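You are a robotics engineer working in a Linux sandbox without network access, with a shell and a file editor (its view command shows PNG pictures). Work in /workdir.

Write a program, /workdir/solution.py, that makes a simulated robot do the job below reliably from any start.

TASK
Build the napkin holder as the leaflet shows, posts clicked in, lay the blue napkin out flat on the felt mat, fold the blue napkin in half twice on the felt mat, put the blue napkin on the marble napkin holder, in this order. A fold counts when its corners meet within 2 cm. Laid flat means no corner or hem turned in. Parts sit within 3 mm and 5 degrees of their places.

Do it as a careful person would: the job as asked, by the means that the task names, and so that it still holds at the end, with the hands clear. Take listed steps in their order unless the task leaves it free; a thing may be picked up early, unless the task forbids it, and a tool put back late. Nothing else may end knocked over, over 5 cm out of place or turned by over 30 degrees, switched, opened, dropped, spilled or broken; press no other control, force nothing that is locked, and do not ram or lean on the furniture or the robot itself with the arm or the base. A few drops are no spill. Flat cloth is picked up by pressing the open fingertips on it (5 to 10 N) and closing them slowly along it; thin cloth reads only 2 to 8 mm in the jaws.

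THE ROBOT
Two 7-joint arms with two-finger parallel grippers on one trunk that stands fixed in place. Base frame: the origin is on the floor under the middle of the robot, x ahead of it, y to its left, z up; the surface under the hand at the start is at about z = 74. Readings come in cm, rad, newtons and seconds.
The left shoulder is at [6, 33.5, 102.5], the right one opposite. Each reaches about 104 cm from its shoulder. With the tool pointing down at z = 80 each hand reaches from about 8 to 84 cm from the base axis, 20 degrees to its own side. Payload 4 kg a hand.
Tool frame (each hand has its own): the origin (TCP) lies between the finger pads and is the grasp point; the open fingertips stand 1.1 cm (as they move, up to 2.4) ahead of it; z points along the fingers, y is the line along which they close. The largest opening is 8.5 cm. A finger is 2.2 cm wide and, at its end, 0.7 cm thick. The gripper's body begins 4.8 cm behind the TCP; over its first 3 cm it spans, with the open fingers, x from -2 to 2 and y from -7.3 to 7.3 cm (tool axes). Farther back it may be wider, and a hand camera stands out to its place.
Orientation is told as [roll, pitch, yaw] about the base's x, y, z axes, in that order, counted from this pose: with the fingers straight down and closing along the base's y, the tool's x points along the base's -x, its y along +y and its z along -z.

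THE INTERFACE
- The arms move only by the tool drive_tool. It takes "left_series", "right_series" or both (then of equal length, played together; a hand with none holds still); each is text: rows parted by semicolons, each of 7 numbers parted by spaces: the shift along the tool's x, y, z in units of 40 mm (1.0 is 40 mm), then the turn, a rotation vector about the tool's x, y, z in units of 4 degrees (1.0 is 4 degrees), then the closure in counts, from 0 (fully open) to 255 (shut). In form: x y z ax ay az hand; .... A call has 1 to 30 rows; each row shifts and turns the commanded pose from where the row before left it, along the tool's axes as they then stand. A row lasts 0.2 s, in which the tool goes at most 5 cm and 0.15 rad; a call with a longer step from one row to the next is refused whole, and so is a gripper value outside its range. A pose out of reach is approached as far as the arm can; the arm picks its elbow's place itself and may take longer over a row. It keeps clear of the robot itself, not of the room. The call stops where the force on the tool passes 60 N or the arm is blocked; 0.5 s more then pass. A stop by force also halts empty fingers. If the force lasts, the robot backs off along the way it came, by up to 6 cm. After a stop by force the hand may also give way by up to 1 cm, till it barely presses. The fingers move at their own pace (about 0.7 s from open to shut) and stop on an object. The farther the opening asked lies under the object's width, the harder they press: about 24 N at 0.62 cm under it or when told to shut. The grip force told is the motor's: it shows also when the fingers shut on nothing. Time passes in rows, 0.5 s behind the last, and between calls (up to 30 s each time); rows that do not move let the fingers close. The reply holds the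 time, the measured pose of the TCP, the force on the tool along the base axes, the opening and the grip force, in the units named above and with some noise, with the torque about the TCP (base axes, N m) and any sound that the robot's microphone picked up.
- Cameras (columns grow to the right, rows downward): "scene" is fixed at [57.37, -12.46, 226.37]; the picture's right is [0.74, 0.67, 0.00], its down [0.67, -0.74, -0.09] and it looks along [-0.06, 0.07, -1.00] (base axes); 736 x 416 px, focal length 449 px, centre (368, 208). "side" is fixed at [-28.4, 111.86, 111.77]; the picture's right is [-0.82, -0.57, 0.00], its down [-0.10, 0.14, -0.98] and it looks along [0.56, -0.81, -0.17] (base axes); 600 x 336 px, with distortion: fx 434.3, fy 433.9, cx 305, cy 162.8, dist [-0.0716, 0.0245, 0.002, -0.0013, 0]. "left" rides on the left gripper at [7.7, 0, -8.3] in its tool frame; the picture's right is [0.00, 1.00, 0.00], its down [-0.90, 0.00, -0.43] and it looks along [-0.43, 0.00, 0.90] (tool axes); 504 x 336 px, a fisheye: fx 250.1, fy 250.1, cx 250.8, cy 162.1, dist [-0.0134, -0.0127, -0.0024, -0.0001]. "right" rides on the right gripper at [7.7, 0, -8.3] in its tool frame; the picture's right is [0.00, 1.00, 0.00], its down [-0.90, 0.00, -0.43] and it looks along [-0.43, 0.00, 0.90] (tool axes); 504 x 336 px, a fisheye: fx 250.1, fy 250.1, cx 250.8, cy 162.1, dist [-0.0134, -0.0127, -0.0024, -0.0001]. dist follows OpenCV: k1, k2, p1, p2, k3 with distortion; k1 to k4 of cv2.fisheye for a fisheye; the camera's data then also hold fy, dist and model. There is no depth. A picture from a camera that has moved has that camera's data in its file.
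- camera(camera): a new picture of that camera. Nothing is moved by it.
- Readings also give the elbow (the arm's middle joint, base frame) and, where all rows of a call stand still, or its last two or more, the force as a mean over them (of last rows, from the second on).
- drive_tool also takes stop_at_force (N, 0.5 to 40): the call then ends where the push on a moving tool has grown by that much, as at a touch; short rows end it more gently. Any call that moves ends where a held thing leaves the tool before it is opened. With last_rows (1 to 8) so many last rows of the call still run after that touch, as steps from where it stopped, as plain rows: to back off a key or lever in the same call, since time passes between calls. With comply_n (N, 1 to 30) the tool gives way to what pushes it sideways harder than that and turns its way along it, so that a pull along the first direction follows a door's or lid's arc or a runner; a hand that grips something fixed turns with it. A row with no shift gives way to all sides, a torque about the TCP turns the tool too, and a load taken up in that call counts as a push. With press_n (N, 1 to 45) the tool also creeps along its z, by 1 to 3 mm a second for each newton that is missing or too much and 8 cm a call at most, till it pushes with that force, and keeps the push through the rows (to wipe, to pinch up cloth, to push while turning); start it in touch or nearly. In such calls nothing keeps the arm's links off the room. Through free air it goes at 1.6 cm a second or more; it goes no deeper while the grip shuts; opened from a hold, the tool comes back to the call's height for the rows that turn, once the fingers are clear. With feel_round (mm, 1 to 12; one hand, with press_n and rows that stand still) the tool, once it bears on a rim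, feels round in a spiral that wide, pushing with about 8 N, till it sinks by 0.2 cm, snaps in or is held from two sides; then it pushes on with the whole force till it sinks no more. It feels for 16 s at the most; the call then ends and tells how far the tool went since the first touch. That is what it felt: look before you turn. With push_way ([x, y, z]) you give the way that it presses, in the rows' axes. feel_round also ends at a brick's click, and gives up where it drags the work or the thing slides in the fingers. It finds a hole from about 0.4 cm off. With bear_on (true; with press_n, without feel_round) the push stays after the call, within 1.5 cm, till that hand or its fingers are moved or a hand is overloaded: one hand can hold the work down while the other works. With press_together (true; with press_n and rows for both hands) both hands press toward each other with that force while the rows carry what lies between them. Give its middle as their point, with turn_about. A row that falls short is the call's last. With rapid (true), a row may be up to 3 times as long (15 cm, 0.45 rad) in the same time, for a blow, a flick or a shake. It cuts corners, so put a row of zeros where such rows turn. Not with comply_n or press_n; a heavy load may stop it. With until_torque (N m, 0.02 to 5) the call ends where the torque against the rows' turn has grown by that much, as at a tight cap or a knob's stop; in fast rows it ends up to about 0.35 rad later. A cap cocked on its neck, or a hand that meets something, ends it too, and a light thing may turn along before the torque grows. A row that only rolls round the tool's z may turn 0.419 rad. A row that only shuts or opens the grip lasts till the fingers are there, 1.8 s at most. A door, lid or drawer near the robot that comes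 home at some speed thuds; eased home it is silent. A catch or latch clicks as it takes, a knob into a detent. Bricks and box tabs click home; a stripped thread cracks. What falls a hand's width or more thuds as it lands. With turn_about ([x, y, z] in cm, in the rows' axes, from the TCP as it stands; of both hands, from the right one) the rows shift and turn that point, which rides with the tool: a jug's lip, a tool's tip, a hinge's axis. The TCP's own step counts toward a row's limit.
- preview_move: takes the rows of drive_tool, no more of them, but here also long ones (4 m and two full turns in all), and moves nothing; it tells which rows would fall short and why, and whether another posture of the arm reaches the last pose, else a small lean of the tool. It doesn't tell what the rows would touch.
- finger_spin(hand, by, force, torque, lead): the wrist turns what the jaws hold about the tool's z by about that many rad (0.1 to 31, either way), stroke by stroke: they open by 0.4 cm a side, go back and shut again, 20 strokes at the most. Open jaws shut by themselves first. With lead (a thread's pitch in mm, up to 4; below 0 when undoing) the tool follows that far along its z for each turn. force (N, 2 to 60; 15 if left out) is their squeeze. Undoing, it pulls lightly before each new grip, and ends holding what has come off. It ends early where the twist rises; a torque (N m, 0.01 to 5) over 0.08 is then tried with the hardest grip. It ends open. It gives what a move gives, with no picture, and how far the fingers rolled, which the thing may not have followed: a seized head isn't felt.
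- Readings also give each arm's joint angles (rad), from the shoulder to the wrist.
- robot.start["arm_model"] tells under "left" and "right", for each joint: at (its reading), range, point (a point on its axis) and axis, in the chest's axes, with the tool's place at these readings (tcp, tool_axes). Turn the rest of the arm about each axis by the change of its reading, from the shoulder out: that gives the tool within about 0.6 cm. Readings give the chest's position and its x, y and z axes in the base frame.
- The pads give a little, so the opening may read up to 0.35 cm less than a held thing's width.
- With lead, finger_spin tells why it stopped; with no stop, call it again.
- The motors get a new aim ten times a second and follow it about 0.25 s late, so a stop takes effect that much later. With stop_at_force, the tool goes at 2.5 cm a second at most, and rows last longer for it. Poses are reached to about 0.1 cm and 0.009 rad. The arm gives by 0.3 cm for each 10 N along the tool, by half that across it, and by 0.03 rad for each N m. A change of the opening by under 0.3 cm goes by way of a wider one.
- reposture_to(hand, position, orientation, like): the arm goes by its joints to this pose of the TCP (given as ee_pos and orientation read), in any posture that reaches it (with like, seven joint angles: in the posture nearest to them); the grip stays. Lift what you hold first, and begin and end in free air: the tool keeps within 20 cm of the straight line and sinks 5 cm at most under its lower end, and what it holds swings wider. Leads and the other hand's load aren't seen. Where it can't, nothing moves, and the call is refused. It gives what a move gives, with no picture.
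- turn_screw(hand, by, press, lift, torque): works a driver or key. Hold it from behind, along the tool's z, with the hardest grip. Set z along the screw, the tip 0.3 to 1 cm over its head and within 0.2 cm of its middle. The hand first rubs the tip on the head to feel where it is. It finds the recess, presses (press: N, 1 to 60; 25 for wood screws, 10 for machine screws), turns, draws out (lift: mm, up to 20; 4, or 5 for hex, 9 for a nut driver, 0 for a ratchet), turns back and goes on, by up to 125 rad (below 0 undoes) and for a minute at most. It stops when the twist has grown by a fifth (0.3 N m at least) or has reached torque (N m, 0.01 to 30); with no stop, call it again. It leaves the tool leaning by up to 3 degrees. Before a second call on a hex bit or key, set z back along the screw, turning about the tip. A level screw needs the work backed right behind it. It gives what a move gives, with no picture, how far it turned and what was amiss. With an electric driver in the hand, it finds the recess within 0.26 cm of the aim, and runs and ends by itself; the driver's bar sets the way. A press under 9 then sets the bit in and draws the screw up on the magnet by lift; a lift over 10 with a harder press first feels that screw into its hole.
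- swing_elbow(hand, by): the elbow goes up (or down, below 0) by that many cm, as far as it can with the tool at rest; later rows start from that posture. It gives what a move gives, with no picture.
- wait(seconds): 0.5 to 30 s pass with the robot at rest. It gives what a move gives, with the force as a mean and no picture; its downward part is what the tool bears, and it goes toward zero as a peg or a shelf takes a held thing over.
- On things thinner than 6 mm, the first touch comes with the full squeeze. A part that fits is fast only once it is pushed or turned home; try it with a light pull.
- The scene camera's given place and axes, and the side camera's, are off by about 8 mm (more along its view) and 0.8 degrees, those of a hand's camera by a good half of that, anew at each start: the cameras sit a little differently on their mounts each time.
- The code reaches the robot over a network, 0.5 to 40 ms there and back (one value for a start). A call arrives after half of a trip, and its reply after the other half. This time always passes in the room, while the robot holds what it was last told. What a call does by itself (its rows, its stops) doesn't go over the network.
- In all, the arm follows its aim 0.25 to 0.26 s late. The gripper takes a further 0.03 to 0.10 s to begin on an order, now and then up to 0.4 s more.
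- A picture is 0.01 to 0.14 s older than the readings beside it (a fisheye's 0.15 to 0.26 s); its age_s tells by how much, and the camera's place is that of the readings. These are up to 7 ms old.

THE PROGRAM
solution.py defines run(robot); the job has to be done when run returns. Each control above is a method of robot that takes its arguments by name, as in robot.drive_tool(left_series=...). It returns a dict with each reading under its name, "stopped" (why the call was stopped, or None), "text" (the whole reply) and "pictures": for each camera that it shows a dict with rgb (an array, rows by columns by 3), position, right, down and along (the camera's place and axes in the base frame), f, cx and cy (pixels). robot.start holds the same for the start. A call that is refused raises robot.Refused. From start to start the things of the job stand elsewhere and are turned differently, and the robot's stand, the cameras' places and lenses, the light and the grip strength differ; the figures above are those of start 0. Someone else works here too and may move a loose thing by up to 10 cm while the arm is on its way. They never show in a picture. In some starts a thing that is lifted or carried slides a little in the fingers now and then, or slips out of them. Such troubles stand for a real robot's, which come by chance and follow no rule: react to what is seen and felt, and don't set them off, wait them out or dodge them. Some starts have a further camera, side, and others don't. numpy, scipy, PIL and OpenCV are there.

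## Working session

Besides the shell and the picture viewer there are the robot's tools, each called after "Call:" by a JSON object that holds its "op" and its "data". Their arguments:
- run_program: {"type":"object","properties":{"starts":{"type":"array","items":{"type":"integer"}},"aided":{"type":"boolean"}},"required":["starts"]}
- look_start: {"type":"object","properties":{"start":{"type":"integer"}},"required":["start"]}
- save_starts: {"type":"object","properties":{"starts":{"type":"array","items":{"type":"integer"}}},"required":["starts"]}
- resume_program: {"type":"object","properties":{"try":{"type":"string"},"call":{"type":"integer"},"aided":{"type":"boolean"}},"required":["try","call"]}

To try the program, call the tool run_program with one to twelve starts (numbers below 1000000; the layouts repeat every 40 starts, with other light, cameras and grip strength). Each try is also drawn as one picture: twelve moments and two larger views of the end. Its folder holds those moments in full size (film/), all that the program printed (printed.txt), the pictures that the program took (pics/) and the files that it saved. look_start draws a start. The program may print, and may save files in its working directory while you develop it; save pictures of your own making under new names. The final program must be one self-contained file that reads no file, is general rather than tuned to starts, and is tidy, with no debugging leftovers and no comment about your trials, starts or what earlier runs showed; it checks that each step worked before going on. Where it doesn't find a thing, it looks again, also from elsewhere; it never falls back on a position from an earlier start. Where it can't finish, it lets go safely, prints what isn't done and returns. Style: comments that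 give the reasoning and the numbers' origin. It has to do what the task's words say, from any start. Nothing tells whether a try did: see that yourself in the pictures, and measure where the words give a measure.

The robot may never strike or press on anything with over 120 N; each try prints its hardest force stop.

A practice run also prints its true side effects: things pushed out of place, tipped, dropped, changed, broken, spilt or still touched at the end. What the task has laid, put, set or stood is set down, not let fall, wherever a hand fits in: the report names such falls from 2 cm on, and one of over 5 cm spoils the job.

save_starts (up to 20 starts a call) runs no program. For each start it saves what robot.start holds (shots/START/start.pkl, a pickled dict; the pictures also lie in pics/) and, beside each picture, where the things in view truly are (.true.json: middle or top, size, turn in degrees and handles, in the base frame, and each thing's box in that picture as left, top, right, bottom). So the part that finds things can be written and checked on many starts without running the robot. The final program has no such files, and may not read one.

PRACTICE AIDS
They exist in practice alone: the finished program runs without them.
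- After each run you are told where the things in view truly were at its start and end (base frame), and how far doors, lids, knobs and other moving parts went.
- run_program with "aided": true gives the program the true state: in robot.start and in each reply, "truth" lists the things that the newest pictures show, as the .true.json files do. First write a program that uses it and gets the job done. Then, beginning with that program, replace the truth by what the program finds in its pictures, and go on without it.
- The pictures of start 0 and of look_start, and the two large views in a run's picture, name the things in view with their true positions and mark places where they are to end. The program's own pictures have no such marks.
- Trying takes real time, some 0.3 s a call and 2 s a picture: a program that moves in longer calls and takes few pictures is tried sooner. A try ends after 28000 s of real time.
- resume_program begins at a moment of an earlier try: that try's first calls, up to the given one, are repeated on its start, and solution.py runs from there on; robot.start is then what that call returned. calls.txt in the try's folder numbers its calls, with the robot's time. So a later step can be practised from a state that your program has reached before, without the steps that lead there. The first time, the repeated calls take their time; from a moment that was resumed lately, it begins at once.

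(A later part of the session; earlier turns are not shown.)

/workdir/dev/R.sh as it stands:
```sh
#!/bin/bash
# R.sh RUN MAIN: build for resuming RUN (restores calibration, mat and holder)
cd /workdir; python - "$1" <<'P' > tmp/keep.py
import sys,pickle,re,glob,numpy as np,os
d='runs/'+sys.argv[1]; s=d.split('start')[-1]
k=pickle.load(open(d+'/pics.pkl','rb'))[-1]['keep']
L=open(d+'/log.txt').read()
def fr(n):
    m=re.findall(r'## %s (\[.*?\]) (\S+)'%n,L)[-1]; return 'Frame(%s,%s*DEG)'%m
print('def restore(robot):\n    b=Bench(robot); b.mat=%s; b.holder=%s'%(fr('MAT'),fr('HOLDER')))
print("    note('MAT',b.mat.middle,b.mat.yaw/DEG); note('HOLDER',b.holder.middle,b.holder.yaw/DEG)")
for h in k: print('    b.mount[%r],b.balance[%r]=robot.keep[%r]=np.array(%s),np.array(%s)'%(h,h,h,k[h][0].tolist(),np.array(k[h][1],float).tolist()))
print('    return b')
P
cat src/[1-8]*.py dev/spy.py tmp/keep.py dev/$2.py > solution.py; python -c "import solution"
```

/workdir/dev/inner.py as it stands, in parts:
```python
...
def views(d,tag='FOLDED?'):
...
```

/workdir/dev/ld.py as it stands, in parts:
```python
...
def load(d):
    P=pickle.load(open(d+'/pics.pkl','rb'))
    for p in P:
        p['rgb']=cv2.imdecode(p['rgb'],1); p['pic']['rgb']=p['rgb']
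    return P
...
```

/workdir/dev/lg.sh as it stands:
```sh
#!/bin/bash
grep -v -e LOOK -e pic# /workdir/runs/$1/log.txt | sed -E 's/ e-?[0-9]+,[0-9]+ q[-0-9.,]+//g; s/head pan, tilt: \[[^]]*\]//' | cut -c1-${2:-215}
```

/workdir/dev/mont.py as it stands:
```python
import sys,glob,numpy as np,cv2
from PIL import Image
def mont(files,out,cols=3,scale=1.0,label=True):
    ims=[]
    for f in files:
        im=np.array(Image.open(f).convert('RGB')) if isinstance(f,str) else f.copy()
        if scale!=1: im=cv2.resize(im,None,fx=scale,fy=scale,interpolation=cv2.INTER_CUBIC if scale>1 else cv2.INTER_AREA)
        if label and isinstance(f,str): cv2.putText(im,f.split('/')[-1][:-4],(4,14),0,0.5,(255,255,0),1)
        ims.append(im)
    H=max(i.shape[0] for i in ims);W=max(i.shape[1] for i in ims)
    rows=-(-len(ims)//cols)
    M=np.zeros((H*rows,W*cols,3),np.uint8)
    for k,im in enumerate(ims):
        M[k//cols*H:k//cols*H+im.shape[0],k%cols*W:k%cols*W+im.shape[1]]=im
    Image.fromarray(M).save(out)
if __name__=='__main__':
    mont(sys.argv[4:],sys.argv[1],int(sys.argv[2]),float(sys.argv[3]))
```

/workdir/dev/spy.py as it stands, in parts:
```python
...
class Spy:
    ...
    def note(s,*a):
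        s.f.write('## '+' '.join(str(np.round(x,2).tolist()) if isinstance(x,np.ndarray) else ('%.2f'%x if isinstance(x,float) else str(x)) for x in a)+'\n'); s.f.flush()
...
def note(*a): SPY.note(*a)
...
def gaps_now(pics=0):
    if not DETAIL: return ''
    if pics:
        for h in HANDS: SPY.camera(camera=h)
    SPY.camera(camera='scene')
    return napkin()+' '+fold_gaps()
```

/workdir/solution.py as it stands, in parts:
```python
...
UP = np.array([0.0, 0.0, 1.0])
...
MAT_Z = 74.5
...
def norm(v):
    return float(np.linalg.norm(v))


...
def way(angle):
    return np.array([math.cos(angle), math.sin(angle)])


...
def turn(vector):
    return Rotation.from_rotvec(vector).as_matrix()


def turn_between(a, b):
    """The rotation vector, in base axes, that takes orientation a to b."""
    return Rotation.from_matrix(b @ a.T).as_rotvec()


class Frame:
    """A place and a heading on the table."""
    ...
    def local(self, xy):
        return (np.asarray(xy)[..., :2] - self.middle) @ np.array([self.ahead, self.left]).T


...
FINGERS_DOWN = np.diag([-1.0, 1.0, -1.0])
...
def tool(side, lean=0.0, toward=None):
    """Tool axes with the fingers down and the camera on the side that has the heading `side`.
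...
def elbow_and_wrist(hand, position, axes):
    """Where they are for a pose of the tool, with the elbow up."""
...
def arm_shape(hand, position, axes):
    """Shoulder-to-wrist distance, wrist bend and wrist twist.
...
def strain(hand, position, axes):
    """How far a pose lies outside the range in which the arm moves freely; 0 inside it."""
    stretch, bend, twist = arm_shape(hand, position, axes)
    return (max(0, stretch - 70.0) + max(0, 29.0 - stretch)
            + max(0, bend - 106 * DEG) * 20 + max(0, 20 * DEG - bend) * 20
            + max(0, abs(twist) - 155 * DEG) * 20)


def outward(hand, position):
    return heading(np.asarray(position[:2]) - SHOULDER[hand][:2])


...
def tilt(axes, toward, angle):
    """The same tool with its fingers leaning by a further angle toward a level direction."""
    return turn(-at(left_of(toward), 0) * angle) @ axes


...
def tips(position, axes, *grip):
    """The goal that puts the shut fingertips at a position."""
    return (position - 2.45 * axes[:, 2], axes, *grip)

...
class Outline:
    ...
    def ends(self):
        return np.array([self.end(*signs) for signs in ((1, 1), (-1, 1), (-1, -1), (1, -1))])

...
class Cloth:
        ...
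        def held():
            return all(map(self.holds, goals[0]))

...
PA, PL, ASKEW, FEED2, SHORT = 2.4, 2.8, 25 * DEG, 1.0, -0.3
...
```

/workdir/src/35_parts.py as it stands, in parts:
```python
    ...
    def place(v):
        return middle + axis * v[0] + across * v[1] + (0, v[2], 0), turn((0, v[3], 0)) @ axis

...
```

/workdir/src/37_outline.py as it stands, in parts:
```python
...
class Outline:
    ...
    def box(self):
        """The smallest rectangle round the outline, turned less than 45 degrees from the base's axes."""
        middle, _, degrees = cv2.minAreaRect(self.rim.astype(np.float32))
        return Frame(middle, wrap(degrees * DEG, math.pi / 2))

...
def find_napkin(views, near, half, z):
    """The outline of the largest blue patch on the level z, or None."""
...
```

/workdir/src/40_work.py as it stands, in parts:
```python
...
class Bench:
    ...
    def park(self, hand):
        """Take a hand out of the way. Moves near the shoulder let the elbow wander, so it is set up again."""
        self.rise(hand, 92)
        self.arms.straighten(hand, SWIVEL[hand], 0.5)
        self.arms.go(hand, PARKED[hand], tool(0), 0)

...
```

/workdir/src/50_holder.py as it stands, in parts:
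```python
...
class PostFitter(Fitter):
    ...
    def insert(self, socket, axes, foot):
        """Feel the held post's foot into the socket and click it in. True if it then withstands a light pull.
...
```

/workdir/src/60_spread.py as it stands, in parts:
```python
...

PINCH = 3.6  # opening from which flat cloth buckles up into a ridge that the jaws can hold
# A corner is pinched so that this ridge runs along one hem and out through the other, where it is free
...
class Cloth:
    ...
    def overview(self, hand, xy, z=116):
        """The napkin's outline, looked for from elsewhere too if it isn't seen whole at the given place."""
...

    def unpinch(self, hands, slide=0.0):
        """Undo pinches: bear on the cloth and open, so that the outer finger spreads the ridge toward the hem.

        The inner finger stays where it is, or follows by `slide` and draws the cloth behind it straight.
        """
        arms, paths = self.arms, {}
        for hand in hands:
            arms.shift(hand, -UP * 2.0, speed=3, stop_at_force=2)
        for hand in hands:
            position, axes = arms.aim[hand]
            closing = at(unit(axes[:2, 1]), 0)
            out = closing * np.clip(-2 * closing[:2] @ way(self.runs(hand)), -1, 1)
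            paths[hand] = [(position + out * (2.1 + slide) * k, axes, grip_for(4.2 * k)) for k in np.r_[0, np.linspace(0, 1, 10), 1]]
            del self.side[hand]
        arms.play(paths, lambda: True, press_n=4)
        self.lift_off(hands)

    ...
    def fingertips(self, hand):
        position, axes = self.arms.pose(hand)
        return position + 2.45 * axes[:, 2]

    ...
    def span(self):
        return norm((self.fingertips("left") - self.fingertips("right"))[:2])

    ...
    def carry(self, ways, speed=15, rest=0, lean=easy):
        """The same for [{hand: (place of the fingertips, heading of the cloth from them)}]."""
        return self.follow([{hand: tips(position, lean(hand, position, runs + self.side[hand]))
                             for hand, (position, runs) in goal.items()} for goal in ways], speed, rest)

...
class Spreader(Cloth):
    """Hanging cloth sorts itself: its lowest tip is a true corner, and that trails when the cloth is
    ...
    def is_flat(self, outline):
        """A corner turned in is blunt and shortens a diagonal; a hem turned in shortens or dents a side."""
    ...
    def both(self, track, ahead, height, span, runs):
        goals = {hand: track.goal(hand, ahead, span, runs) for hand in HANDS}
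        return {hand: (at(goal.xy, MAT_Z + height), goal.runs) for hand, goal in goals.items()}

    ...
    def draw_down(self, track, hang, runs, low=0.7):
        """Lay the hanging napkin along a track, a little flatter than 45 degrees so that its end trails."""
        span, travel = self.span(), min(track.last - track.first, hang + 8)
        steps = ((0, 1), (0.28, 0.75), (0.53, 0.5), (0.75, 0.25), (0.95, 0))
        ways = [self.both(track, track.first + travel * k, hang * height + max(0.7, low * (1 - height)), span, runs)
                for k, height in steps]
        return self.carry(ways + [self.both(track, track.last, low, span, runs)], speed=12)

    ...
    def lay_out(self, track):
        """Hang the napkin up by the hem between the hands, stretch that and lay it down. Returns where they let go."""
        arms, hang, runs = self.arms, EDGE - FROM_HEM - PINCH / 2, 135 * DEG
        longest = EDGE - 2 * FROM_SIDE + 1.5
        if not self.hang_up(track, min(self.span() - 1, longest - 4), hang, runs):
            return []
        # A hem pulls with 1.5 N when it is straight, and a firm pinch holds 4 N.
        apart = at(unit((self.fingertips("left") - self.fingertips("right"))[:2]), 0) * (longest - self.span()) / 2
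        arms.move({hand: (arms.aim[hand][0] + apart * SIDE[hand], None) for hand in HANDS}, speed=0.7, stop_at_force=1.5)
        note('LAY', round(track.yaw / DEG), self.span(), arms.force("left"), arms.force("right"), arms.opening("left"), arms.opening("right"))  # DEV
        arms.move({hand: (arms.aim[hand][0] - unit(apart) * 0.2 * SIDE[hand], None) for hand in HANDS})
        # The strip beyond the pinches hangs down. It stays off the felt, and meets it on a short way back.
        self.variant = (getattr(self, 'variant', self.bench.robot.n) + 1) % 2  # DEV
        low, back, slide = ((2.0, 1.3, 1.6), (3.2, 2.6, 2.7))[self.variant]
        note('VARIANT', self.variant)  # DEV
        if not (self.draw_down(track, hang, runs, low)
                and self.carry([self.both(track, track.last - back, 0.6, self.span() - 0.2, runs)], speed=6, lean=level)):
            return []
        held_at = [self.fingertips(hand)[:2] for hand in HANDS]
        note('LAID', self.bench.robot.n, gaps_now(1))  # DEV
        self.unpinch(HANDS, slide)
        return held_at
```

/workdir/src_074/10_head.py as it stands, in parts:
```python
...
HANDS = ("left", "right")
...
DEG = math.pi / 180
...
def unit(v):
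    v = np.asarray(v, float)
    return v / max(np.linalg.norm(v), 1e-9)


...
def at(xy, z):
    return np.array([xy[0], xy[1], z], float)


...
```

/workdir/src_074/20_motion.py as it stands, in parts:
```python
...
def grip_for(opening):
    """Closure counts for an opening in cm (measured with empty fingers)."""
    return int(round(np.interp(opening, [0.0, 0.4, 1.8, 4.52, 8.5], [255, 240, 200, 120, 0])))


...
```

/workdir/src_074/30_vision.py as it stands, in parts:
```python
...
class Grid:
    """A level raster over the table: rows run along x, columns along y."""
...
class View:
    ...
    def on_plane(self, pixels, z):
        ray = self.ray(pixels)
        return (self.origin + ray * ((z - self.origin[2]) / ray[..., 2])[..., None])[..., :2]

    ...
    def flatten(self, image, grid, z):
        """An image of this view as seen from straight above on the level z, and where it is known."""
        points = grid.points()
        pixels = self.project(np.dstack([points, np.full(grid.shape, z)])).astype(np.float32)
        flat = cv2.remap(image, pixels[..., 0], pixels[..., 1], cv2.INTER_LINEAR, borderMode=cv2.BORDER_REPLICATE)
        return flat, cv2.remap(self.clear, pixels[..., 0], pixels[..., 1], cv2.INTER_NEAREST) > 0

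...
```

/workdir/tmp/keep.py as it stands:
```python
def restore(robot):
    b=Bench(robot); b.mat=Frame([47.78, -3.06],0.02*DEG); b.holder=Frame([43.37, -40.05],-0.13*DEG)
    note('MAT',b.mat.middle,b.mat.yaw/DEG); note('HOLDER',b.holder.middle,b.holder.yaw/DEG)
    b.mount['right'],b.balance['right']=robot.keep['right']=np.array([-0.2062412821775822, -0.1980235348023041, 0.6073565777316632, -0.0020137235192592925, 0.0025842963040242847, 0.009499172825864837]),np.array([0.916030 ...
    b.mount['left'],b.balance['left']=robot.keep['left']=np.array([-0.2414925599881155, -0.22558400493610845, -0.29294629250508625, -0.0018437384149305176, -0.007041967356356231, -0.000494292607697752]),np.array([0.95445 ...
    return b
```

View /workdir/tmp/a.png

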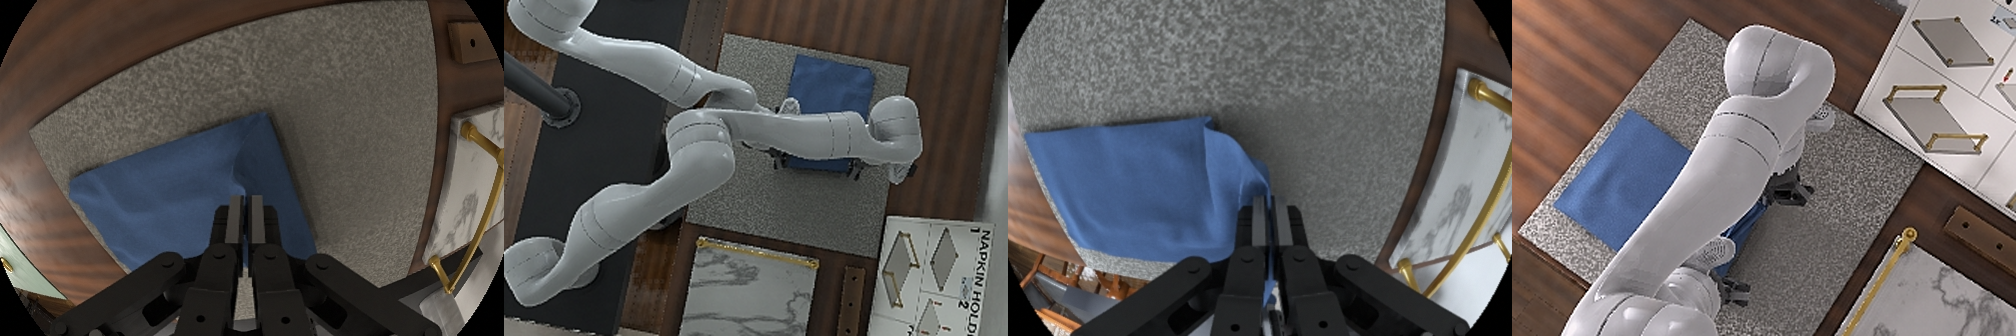

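```bash
cd /workdir; python - <<'P'
s=open('src/60_spread.py').read()
a=s.index('        # The strip beyond the pinches hangs down.')
s=s[:a]+'''        return self.lay_down(track, hang, runs)

    def lay_down(self, track, hang, runs):
        # The strip beyond the pinches hangs down. It stays off the felt, and meets it on a short way back.
        if not (self.draw_down(track, hang, runs, LOW)
                and self.carry([self.both(track, track.last - BACK, 0.6, self.span(), runs)], speed=6, lean=level)):
            return []
        held_at = [self.fingertips(hand)[:2] for hand in HANDS]
        note('LAID', self.bench.robot.n, gaps_now(1))  # DEV
        self.unpinch(HANDS, SLIDE, SPREAD)
        return held_at
'''
s=s.replace('''    def unpinch(self, hands, slide=0.0):''','''    def unpinch(self, hands, slide=0.0, spread=0.0):''')
s=s.replace('''            paths[hand] = [(position + out * (2.1 + slide) * k, axes, grip_for(4.2 * k)) for k in np.r_[0, np.linspace(0, 1, 10), 1]]
''','''            apart = at(unit((position - np.mean([arms.aim[other][0] for other in hands], axis=0))[:2]), 0) * spread
            paths[hand] = [(position + apart * (0.6 + 0.4 * k) + out * (2.1 + slide) * k, axes, grip_for(4.2 * k))
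                           for k in np.r_[0, np.linspace(0, 1, 10), 1]]
''')
s=s.replace("PINCH = 3.6","LOW, BACK, SLIDE, SPREAD = 2.0, 1.3, 1.2, 1.0\nPINCH = 3.6",1)
open('src/60_spread.py','w').write(s)
P
grep -nE "^## (POSE|LAY|LAID|VARIANT)" runs/082_start7/log.txt | head -7; awk '/^## LAY/{print p; getline; print; exit} {p=$0}' runs/082_start7/log.txt | cut -c1-260; n=$(grep -n -m1 "^## LAID" runs/082_start7/log.txt | cut -d: -f1); sed -n "$((n-5)),$((n+4))p" runs/082_start7/log.txt | sed -E 's/ e-?[0-9]+,[0-9]+ q[-0-9.,]+//g' | cut -c1-220; grep -c REFUSED runs/082_start7/log.txt
```

```text
350:## POSE 0.00 45 1
376:## POSE 1.43 65 1
398:## POSE 0.00 -45 -1
427:## POSE 0.00 45 1
438:## LAY 0 33.38 [0.7, -1.0, 0.2] [0.0, 1.4, -0.1] 0.19 0.21
440:## VARIANT 0
446:## LAID 323 T[[71.7, 5.2, 74.6], [39.7, 5.4, 74.6], [39.8, -30.3, 74.9], [71.7, -30.9, 74.6]] 0.89 gaps[31.9, 32.0, 35.7, 36.1, 47.7, 48.4]
320 480.8 (853) drive {'stop_at_force': 1.5} | L [33.93, 3.67, 111.3] [0.0, -0.2, 89.8] F[0.7, -1.0, 0.2] o0.19/42 e28,143 q-0.3,0.1,1.5,0.7 | R [33.81, -29.67, 111.37] [-0.2, -0.7, -90.4] F[0.0, 1.4, -0.1] o0.21/42 e-33,144 q-0.2,0.0,1.5,1.5 stopped in row 14
321 481.6 (855) drive  | L [33.99, 3.5, 111.29] [0.1, -0.3, 89.8] F[-0.1, 0.1, -0.9] o0.19/43 e28,143 q-0.3,0.1,1.5,0.7 | R [33.78, -29.52, 111.39] [-0.3, -0.7, -90.5] F[0.0, 0.6, 0.3] o0.21/43 e-34,144 q-0.2,0.0,1.5,1.4 
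322 487.1 (876) drive  | L [71.31, 3.58, 78.9] [-4.3, 2.1, 89.9] F[0.7, 0.3, -0.5] o0.19/42 | R [71.47, -29.5, 78.83] [0.2, 0.1, -90.0] F[-0.6, -0.2, 0.3] o0.21/42 
323 488.2 (880) drive  | L [70.16, 3.79, 77.51] [0.2, 9.9, 90.2] F[-0.5, -0.9, 0.1] o0.19/42 | R [70.18, -29.35, 77.46] [0.3, 0.1, -90.0] F[1.9, -0.1, -0.3] o0.21/43 
324 pic#47 left ([[71.7, 5.2, 74.6], [39.7, 5.4, 74.6], [39.8, -30.3, 74.9], [71.7, -30.9, 74.6]], 0.89)
325 pic#48 right ([[71.7, 5.2, 74.6], [39.7, 5.4, 74.6], [39.8, -30.3, 74.9], [71.7, -30.9, 74.6]], 0.89)
326 pic#49 scene ([[71.7, 5.2, 74.6], [39.7, 5.4, 74.6], [39.8, -30.3, 74.9], [71.7, -30.9, 74.6]], 0.89)
## LAID 323 T[[71.7, 5.2, 74.6], [39.7, 5.4, 74.6], [39.8, -30.3, 74.9], [71.7, -30.9, 74.6]] 0.89 gaps[31.9, 32.0, 35.7, 36.1, 47.7, 48.4]
327 489.3 (886) drive {'stop_at_force': 2} | L [70.16, 3.76, 77.43] [0.2, 9.8, 90.2] F[-0.5, -1.0, 0.5] o0.19/43 stopped in row 2 (left hand): FORCE
328 490.4 (890) drive {'stop_at_force': 2} | R [70.15, -29.3, 77.06] [0.2, 0.1, -90.0] F[0.8, 0.1, 1.5] o0.21/43 stopped in row 3 (right hand): FORCE
329 493.4 (898) drive {'press_n': 4} | L [73.83, 3.64, 76.97] [0.2, 9.8, 90.2] F[-1.9, -0.4, 3.4] o4.20/0 | R [73.78, -29.35, 76.83] [-0.1, 0.1, -90.3] F[-2.0, -0.8, 4.5] o4.27/0 
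330 494.7 (901) drive  | L [71.44, 4.69, 83.7] [0.2, 9.8, 90.3] F[-0.3, -0.2, -0.3] o4.20/0 | R [73.84, -29.35, 83.67] [0.1, 0.2, -90.2] F[0.2, 0.7, -0.2] o4.27/0 
0
```

```bash
cd /workdir; python - <<'P'
import sys; sys.path.insert(0,'dev')
from ld import *
ims=[]
for s,k in ((7,0),(7,2),(13,0),(1,0)):
    d='runs/082_start%d'%s; L=open(d+'/log.txt').read().split('\n'); P={p['n']:p for p in load(d)}
    i=[i for i,l in enumerate(L) if l.startswith('## LAID')][k]; ns=[int(l.split()[0]) for l in L[i-3:i] if 'pic#' in l][:2]
    ns.append([int(l.split()[0]) for l in L[i:] if 'pic#' in l][0])
    for n in ns:
        im=cv2.resize(P[n]['rgb'][:290,40:460],None,fx=.68,fy=.68,interpolation=cv2.INTER_AREA); cv2.putText(im,'%d:%d'%(s,n),(4,14),0,0.5,(255,255,0),1); ims.append(im)
mont(ims,'tmp/a.png',6)
P
```

```text
(no output)
```

View /workdir/tmp/a.png

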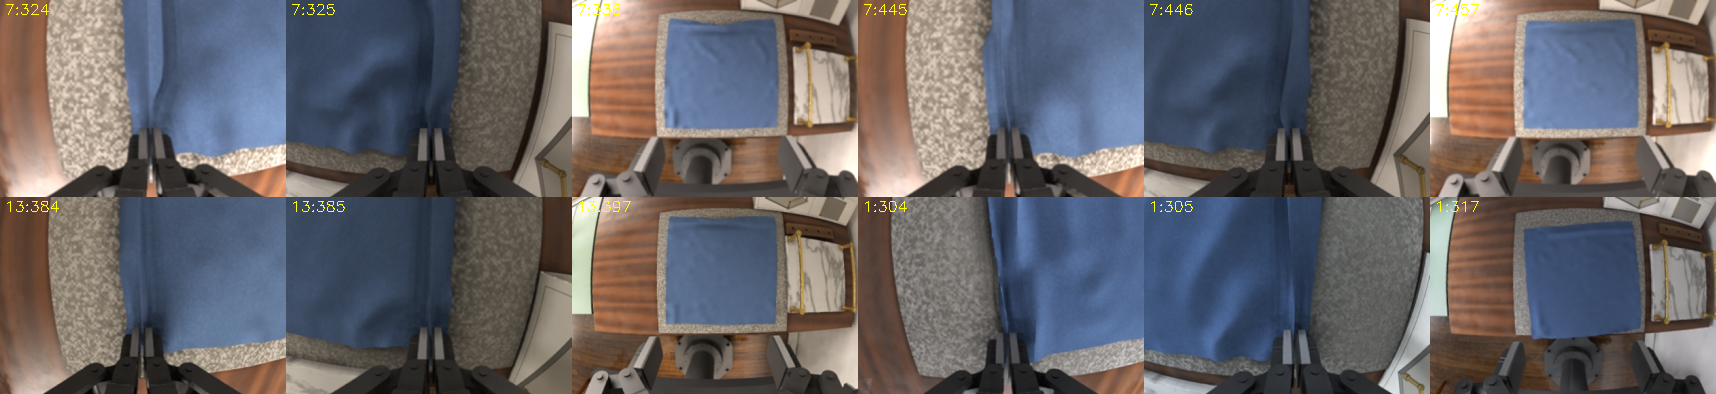

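```bash
cd /workdir; cat > dev/m16.py <<'P'

DETAIL=0
def main(robot):
    b=restore(robot); f=Spreader(b); f.side={'left':45*DEG,'right':-45*DEG}; track=f.forward; runs=135*DEG
    f.carry([f.both(track, track.last - BACK, 0.6, f.span(), runs)], speed=6, lean=level)
    f.unpinch(HANDS, SLIDE, SPREAD)
    b.park('right'); o=f.overview('left',b.mat.place(-4,2)); f.is_flat(o)
P
cat > dev/fl.sh <<'P'
#!/bin/bash
cd /workdir; d=$(ls -d runs/* | tail -1); grep -E "^## (FLAT|Trace|REFUSED|SMOOTH|CURL|ROLL)|press_n" $d/log.txt | sed -E 's/ e-?[0-9]+,[0-9]+ q[-0-9.,]+//g' | cut -c1-200
python - $d <<'Q'
import sys; sys.path.insert(0,'dev')
from inner import *
ims=[]
for v,h,C,l in views(sys.argv[1],'FLAT?'):
    o=S.find_napkin([v],v.on_plane(np.array([250.,130]),74.7),40,74.7)
    g=S.Grid(o.box.middle,22,0.13); a,_=v.flatten(v.rgb,g,74.7); m=np.median(a[100:250,100:250,2])
    ims.append(np.ascontiguousarray(np.clip((a/m-0.25)*230,0,255).astype(np.uint8)[::-1,::-1]))
mont(ims,'tmp/a.png',min(5,len(ims)))
Q
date
P
chmod +x dev/fl.sh; dev/R.sh 082_start7 m16; sed -n 322,323p runs/082_start7/calls.txt
```

```text
322 487.1 s drive_tool
323 488.2 s drive_tool
```

Call:
{"op": "resume_program", "data": {"try": "082_start7", "call": 322, "aided": true}}

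```text
start 7: the program ran to its end; ended at 506 s after 11 calls; force stops 0; side effects: none; picture: runs/083_start7/film.png
truly, at the start (base frame, cm): brass rail middle [52.3, -26.9, 75.0], turned -178.0 degrees; brass rail middle [62.4, -19.3, 75.0], turned 175.0 degrees; brass post middle [71.0, -38.6, 78.3], turned 93.0 degrees; brass post middle [71.2, -44.1, 78.3], turned 93.0 degrees; brass post middle [71.5, -49.6, 78.3], turned 93.0 degrees; brass post middle [71.7, -55.1, 78.3], turned 93.0 degrees; blue napkin middle [54.4, 21.0, 76.2], its own corners [[47.3, 24.0, 74.1], [53.2, 10.8, 74.1], [52.0, 20.9, 79.4], [53.6, 32.8, 74.1]], 17% lying open; felt mat top [57.8, -13.0, 74.5], turned -90.0 degrees; marble napkin holder top [53.5, -50.0, 75.5], turned -90.0 degrees; napkin holder middle [53.5, -50.0, 75.4], turned -90.0 degrees
truly, at the end (base frame, cm): brass rail middle [53.5, -61.8, 82.3], turned -180.0 degrees; brass rail middle [53.5, -38.3, 82.3], turned -180.0 degrees; brass post middle [41.8, -61.7, 79.5], turned 27.0 degrees; brass post middle [41.8, -38.3, 79.5], turned 27.0 degrees; brass post middle [65.2, -38.3, 79.5], turned 92.0 degrees; brass post middle [65.2, -61.7, 79.5], turned 92.0 degrees; blue napkin middle [58.0, -12.7, 74.6], its own corners [[75.9, 5.7, 74.6], [40.3, 5.6, 74.6], [40.0, -30.0, 75.0], [76.2, -31.0, 74.6]], 99% lying open; felt mat top [57.8, -13.0, 74.5], turned -90.0 degrees; marble napkin holder top [53.5, -50.0, 75.5], turned -90.0 degrees; napkin holder middle [53.5, -50.0, 75.4], turned -90.0 degrees
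```

```bash
cd /workdir; dev/fl.sh
```

```text
4 494.1 (25) drive {'press_n': 4} | L [73.5, 4.62, 76.88] [-0.1, 9.4, 90.0] F[-2.2, 0.6, 3.7] o4.20/0 | R [73.53, -30.55, 76.83] [-0.3, 0.1, -90.0] F[-2.2, -0.4, 4.1] o4.27/1 
## FLAT? 0.96 34.79 49.47 0.07 True 4
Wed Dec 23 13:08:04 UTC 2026
```

View /workdir/tmp/a.png

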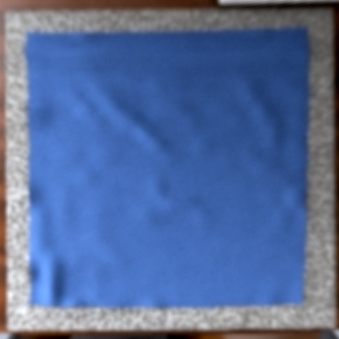

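```bash
cd /workdir; cat > tmp/cl.py <<'P'
import sys; sys.path.insert(0,'.')
from solution import *
def dist(poses):
    L=[]
    for h,(p,a) in poses.items():
        e,w=elbow_and_wrist(h,p,a); L.append(np.r_[np.linspace(e,w,12),np.linspace(w,p-8*a[:,2],8)])
    D=np.linalg.norm(L[0][:,None]-L[1],axis=2); return D.min(),np.unravel_index(D.argmin(),D.shape)
def P(p,o): return np.array(p),Rotation.from_euler('xyz',o,degrees=True).as_matrix()@FINGERS_DOWN
for l,r in ((([45.63,-0.08,85.87],[3.7,18.6,-164.4]),([60.2,-0.35,85.93],[1.1,-4.6,160.5])),(([45.35,-5.19,85.54],[3.8,19.0,-162.3]),([59.45,-4.91,85.89],[1.3,-5.1,162.3])),(([50.08,-9.72,83.85],[0.9,19.9,-154.8]),([63.96,-9.52,84.82],[0.1,-5.4,179.8]))):
    print('stop',dist({'left':P(*l),'right':P(*r)}))
def path(mx,my,PA,ASK,lean,steps,rl=10):
    hem=Frame((max(60,mx+1.5)-16.8,my+1.3-18.3+ (0)),0); width=36.6; left,ahead=at(hem.left,0),at(hem.ahead,0)
    pin=at(hem.place(PA,2.8),MAT_Z); held=at(hem.place(16.8,1.3),MAT_Z+.7); reach=norm(pin-held)
    turned=lambda part: tilt(tool(math.pi*(0.5-part)),hem.ahead,-rl*DEG*(1-part))
    cl=lambda y,t: tilt(tool(ASK*y*DEG,lean*DEG),-hem.left,t*DEG)
    out=[]
    for s,z,part in ((-0.5,4,0),(2.5,7.5,.2),(5.5,9,.4),(9,8,.5)):
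        out.append({'left':tips(pin,cl(1,0)),'right':tips(pin+left*s+UP*z+ahead*math.sqrt(reach**2-s*s-z*z),turned(part))})
    starts={'left':pin[:2],'right':held[:2]}; ends={h:xy+hem.left*(width-2*hem.local(xy)[1]) for h,xy in starts.items()}
    for k,hl,hr,part,y,t in steps:
        pl={h:at(starts[h]+(ends[h]-starts[h])*k,MAT_Z+(hl if h=='left' else hr)) for h in HANDS}; pl['right']-=ahead*1.2*min(1,(part-.5)*2)
        leans=[tilt(turned(part),way(outward('right',pl['right'])),l*DEG) for l in range(0,31,5)]
        out.append({'left':tips(pl['left'],cl(y,t)),'right':tips(pl['right'],min(leans,key=lambda a:strain('right',*tips(pl['right'],a))))})
    res=[]
    for a,b in zip(out,out[1:]):
        res.append(min(dist({h:(a[h][0]+(b[h][0]-a[h][0])*s,turn(turn_between(a[h][1],b[h][1])*s)@a[h][1]) for h in HANDS})[0] for s in (0.25,.5,.75,1)))
    return np.round(res,1),[round(arm_shape('left',*o['left'])[1]/DEG) for o in out[3:]],[round(arm_shape('left',*o['left'])[0]) for o in out[3:]]
old=((.25,8,8,.5,1,0),(.5,10,10,.65,.4,7.5),(.75,5.5,5.5,.9,-.6,20),(.92,2.4,2.4,1,-1,25),(1,1.7,1.7,1,-1,25))
n1=((.25,6,8,.5,.5,15),(.5,8,10,.65,0,22),(.75,5,5.5,.9,-.6,25),(.92,2.4,2.4,1,-1,25),(1,1.7,1.7,1,-1,25))
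n2=((.1,2.5,8,.5,.7,12),(.27,6,9,.5,0,22),(.5,8,10,.65,-.5,25),(.75,5,5.5,.9,-1,25),(.92,2.4,2.4,1,-1,25),(1,1.7,1.7,1,-1,25))
for mx,my in ((47.8,2),(52.8,-3),(62.8,-3),(57.8,-13),(62.8,-13),(62.8,2)):
    print(mx,my); print('  old0',*path(mx,my,1.6,0,20,old)); print('  now ',*path(mx,my,2.4,25,20,old)); print('  n1  ',*path(mx,my,2.4,25,20,n1)); print('  n2  ',*path(mx,my,2.4,25,20,n2))
P
python tmp/cl.py
```

```text
stop (np.float64(15.68549652661624), (np.int64(11), np.int64(3)))
stop (np.float64(15.393360927972461), (np.int64(11), np.int64(3)))
stop (np.float64(12.070873798934729), (np.int64(11), np.int64(3)))
47.8 2
  old0 [20.  18.9 17.6 17.7 18.3 17.6 16.8 16.8] [35, 36, 20, 13, 28, 29] [53, 48, 40, 31, 28, 27]
  now  [18.8 17.9 15.9 14.3 14.9 16.9 16.2 16.2] [50, 50, 26, 20, 36, 37] [58, 53, 42, 31, 29, 29]
  n1   [18.8 17.9 15.9 16.5 18.9 17.2 16.2 16.2] [50, 17, 7, 28, 36, 37] [58, 44, 35, 30, 29, 29]
  n2   [18.8 17.9 15.9 17.  19.8 19.2 17.2 16.2 16.2] [50, 26, 2, 18, 32, 36, 37] [58, 49, 39, 33, 30, 29, 29]
52.8 -3
  old0 [20.  18.9 18.4 17.6 18.  18.2 17.3 17.3] [41, 41, 25, 9, 25, 28] [58, 52, 43, 33, 29, 28]
  now  [19.1 18.2 17.6 14.6 15.  17.5 16.6 16.6] [58, 55, 30, 17, 35, 36] [63, 57, 46, 32, 30, 29]
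  n1   [19.1 18.2 17.6 17.  18.9 17.8 16.6 16.6] [58, 23, 3, 25, 35, 36] [63, 48, 38, 31, 30, 29]
  n2   [19.1 18.2 17.6 17.4 19.8 19.2 17.7 16.6 16.6] [58, 31, 3, 14, 30, 35, 36] [63, 53, 42, 35, 31, 30, 29]
62.8 -3
  old0 [18.9 18.9 17.4 15.  15.6 17.6 16.7 16.7] [43, 42, 26, 7, 22, 24] [60, 55, 46, 36, 33, 32]
  now  [17.  17.9 16.6 11.6 12.3 16.9 16.1 16.1] [60, 57, 32, 15, 32, 33] [65, 59, 48, 36, 34, 34]
  n1   [17.  17.9 16.6 16.  18.9 17.2 16.1 16.1] [60, 24, 7, 23, 32, 33] [65, 50, 41, 35, 34, 34]
  n2   [17.  17.9 16.6 16.8 19.8 19.2 17.2 16.1 16.1] [60, 33, 6, 14, 27, 32, 33] [65, 56, 45, 39, 35, 34, 34]
57.8 -13
  old0 [20.  18.9 18.4 17.3 17.4 18.2 17.9 17.8] [57, 53, 34, 1, 18, 22] [67, 61, 51, 39, 33, 32]
  now  [19.1 18.2 18.  15.4 15.3 17.5 17.1 17.1] [79, 70, 40, 8, 30, 33] [72, 66, 53, 38, 33, 32]
  n1   [19.1 18.2 18.  17.  18.9 17.8 17.1 17.1] [79, 34, 8, 18, 30, 33] [72, 56, 45, 36, 33, 32]
  n2   [19.1 18.2 18.  17.4 19.8 19.2 17.7 17.1 17.1] [79, 45, 13, 5, 23, 30, 33] [72, 62, 50, 42, 35, 33, 32]
62.8 -13
  old0 [19.6 18.9 18.4 14.6 14.9 18.2 17.9 17.8] [60, 55, 36, 4, 15, 17] [69, 63, 54, 42, 37, 36]
  now  [18.9 18.2 18.  12.6 12.7 17.5 17.1 17.1] [89, 72, 42, 8, 27, 29] [74, 68, 56, 41, 37, 36]
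  n1   [18.9 18.2 18.  17.  18.9 17.8 17.1 17.1] [89, 36, 11, 15, 27, 29] [74, 58, 47, 39, 37, 36]
  n2   [18.9 18.2 18.  17.4 19.8 19.2 17.7 17.1 17.1] [89, 47, 15, 7, 21, 27, 29] [74, 64, 52, 45, 39, 37, 36]
62.8 2
  old0 [18.6 18.1 16.2 15.2 16.4 17.  16.3 15.8] [37, 37, 22, 11, 24, 25] [56, 51, 43, 34, 32, 32]
  now  [16.  16.4 14.7 11.2 12.7 16.4 15.8 15.4] [52, 51, 28, 18, 34, 35] [61, 56, 45, 35, 34, 34]
  n1   [16.  16.4 14.7 14.8 18.3 16.7 15.8 15.4] [52, 20, 8, 26, 34, 35] [61, 47, 38, 34, 34, 34]
  n2   [16.  16.4 14.7 15.4 19.8 18.6 16.7 15.8 15.4] [52, 28, 4, 17, 30, 34, 35] [61, 52, 42, 37, 34, 34, 34]
```

```bash
cd /workdir; awk '/^## FOLDED/{c++} c>=2' runs/082_start6/log.txt | grep -E "^## (PINNED|SHUT|DOWN3|HELP|STAGE|FOLDED|REFUSED|PINCHED)|reach" | sed -E 's/ gaps.*//' | cut -c1-200; python - <<'P'
import sys; sys.path.insert(0,'dev')
from ld import *
P=[p for p in load('runs/082_start6') if p['cam']!='scene'][-6:]
ims=[]
for p in P:
    im=cv2.resize(p['rgb'],None,fx=1.1,fy=1.1); cv2.putText(im,'%d %s'%(p['n'],p['cam']),(4,14),0,0.5,(255,255,0),1); ims.append(im)
mont(ims,'tmp/a.png',3)
P
grep -E "^## (OUTLINE|PINCHED)" runs/082_start0/log.txt | grep -B2 -m1 "0.50\|0.51" | tail -3 | cut -c1-220; awk '/^## FLAT /{c=1} c' runs/082_start0/log.txt | grep -E "^[0-9]+ [0-9]" | sed -n 5,8p | sed -E 's/ e-?[0-9]+,[0-9]+ q[-0-9.,]+//g' | cut -c1-200;  awk '/^## FLAT /{exit} /^## OUTLINE/{l=$0} END{print l}' runs/082_start0/log.txt
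```

```text
## FOLDED? 536 [19.0, 18.67] 1.03 0.68 0 T[[43.4, 11.3, 74.8], [43.0, 10.9, 74.8], [42.7, 10.5, 75.4], [43.8, 10.9, 74.7]] 0.26
## PINNED T[[43.4, 11.3, 74.8], [43.0, 11.0, 74.9], [42.7, 10.9, 75.1], [43.8, 10.9, 74.7]] 0.25
## PINCHED {'l': 0.57}
## HELP T[[43.4, 11.3, 74.9], [43.0, 11.0, 74.9], [42.8, 11.0, 75.1], [43.8, 11.0, 74.7]] 0.23
## SHUT 0.57 0.29 T[[43.3, 11.9, 74.8], [42.9, 11.6, 74.8], [42.6, 11.6, 75.2], [43.6, 11.4, 74.7]] 0.2
558 877.9 (2040) drive  | L [42.03, -1.33, 88.33] [3.3, -25.3, 1.7] F[-0.2, -0.2, -0.2] o2.57/0 e5,134 q1.0,-0.4,0.6,2.5 left hand out of reach, approached as far as the arm can: row 4 (row 4: the arm
559 878.6 (2045) drive  | L [42.05, -1.34, 88.3] [3.4, -25.3, 1.7] F[0.0, 0.3, 0.6] o2.57/0 e5,134 q1.0,-0.4,0.6,2.5 left hand out of reach, approached as far as the arm can: row 1 (row 1: the arm wou
## REFUSED reposture_to it found no way there; nothing moved
561 879.6 (2052) swing {'by': 20} | L [42.04, -1.33, 88.3] [3.4, -25.3, 1.7] F[-0.2, 0.0, -0.1] o2.57/0 e5,134 q1.0,-0.4,0.6,2.5 left hand out of reach, approached as far as the arm can: row 1
## STAGE T[[36.3, -22.3, 85.6], [36.9, -20.5, 85.4], [38.5, -15.4, 86.5], [36.3, -22.6, 86.0]] 0.07
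## STAGE T[[23.5, -47.0, 71.3], [23.0, -48.1, 71.2], [21.1, -52.3, 73.1], [24.2, -47.3, 71.6]] 0.09
## STAGE T[[32.7, -51.1, 75.9], [32.7, -51.5, 76.0], [33.6, -54.1, 76.2], [33.4, -51.4, 75.8]] 0.21
## DOWN3 568 T[[32.7, -51.1, 75.9], [32.7, -51.5, 76.0], [33.6, -54.1, 76.2], [33.4, -51.4, 75.8]] 0.21
## FOLDED? 576 [19.19, 18.38] 1.01 0.98 0 T[[32.7, -51.1, 75.9], [32.6, -51.5, 76.0], [33.5, -53.9, 76.1], [33.3, -51.4, 75.8]] 0.25
## OUTLINE 0.40 [-0.44, 28.78] [16.5, 46.7] -8.26 0.00 [89, 125, 118, 122, 74] T[[47.8, 7.7, 74.8], [59.1, 22.3, 76.1], [48.5, 45.0, 74.8], [50.4, 35.0, 74.1]] 0.39
## PINCHED {'r': 0.2}
## OUTLINE 0.50 [0.21, 12.93] [27.87, 40.47] -0.91 1.32 [103, 98, 64] T[[40.1, -6.3, 74.6], [68.0, 13.4, 74.8], [39.7, 27.9, 74.3], [58.1, 20.1, 74.5]] 0.51
502 708.2 (1096) drive {'stop_at_force': 3} | R [52.65, -14.53, 76.95] [-0.2, -0.1, -90.6] F[-0.6, -0.6, 0.6] o3.66/0 stopped in row 4 (right hand): FORCE
503 717.4 (1119) drive {'press_n': 8} | L [53.06, 19.39, 77.05] [0.2, -0.2, -90.6] F[1.0, -0.6, 7.9] o0.42/8 | R [52.79, -14.45, 77.02] [0.2, -0.3, -90.8] F[0.9, -0.8, 8.2] o0.30/3 
504 719.0 (1124) drive  | L [52.91, 19.38, 77.23] [-0.1, -0.1, -90.6] F[0.6, -0.8, 2.4] o0.33/5 | R [52.68, -14.52, 77.13] [-0.4, 0.0, -90.8] F[-0.1, -0.2, -0.9] o0.20/24 
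505 723.7 (1140) drive  | L [38.16, 20.31, 96.83] [-0.5, 0.3, -90.6] F[-0.3, -0.8, -0.5] o0.19/3 | R [37.78, -13.64, 96.83] [-0.4, 0.1, -90.3] F[0.3, 0.1, -0.4] o0.20/24 
## OUTLINE 0.99 [-0.43, 0.55] [36.47, 36.77] -0.75 0.21 [94, 97, 96, 95] T[[71.1, -16.3, 74.6], [71.6, 20.2, 74.7], [34.8, 21.2, 74.6], [34.6, -15.2, 75.6]] 1.0
```

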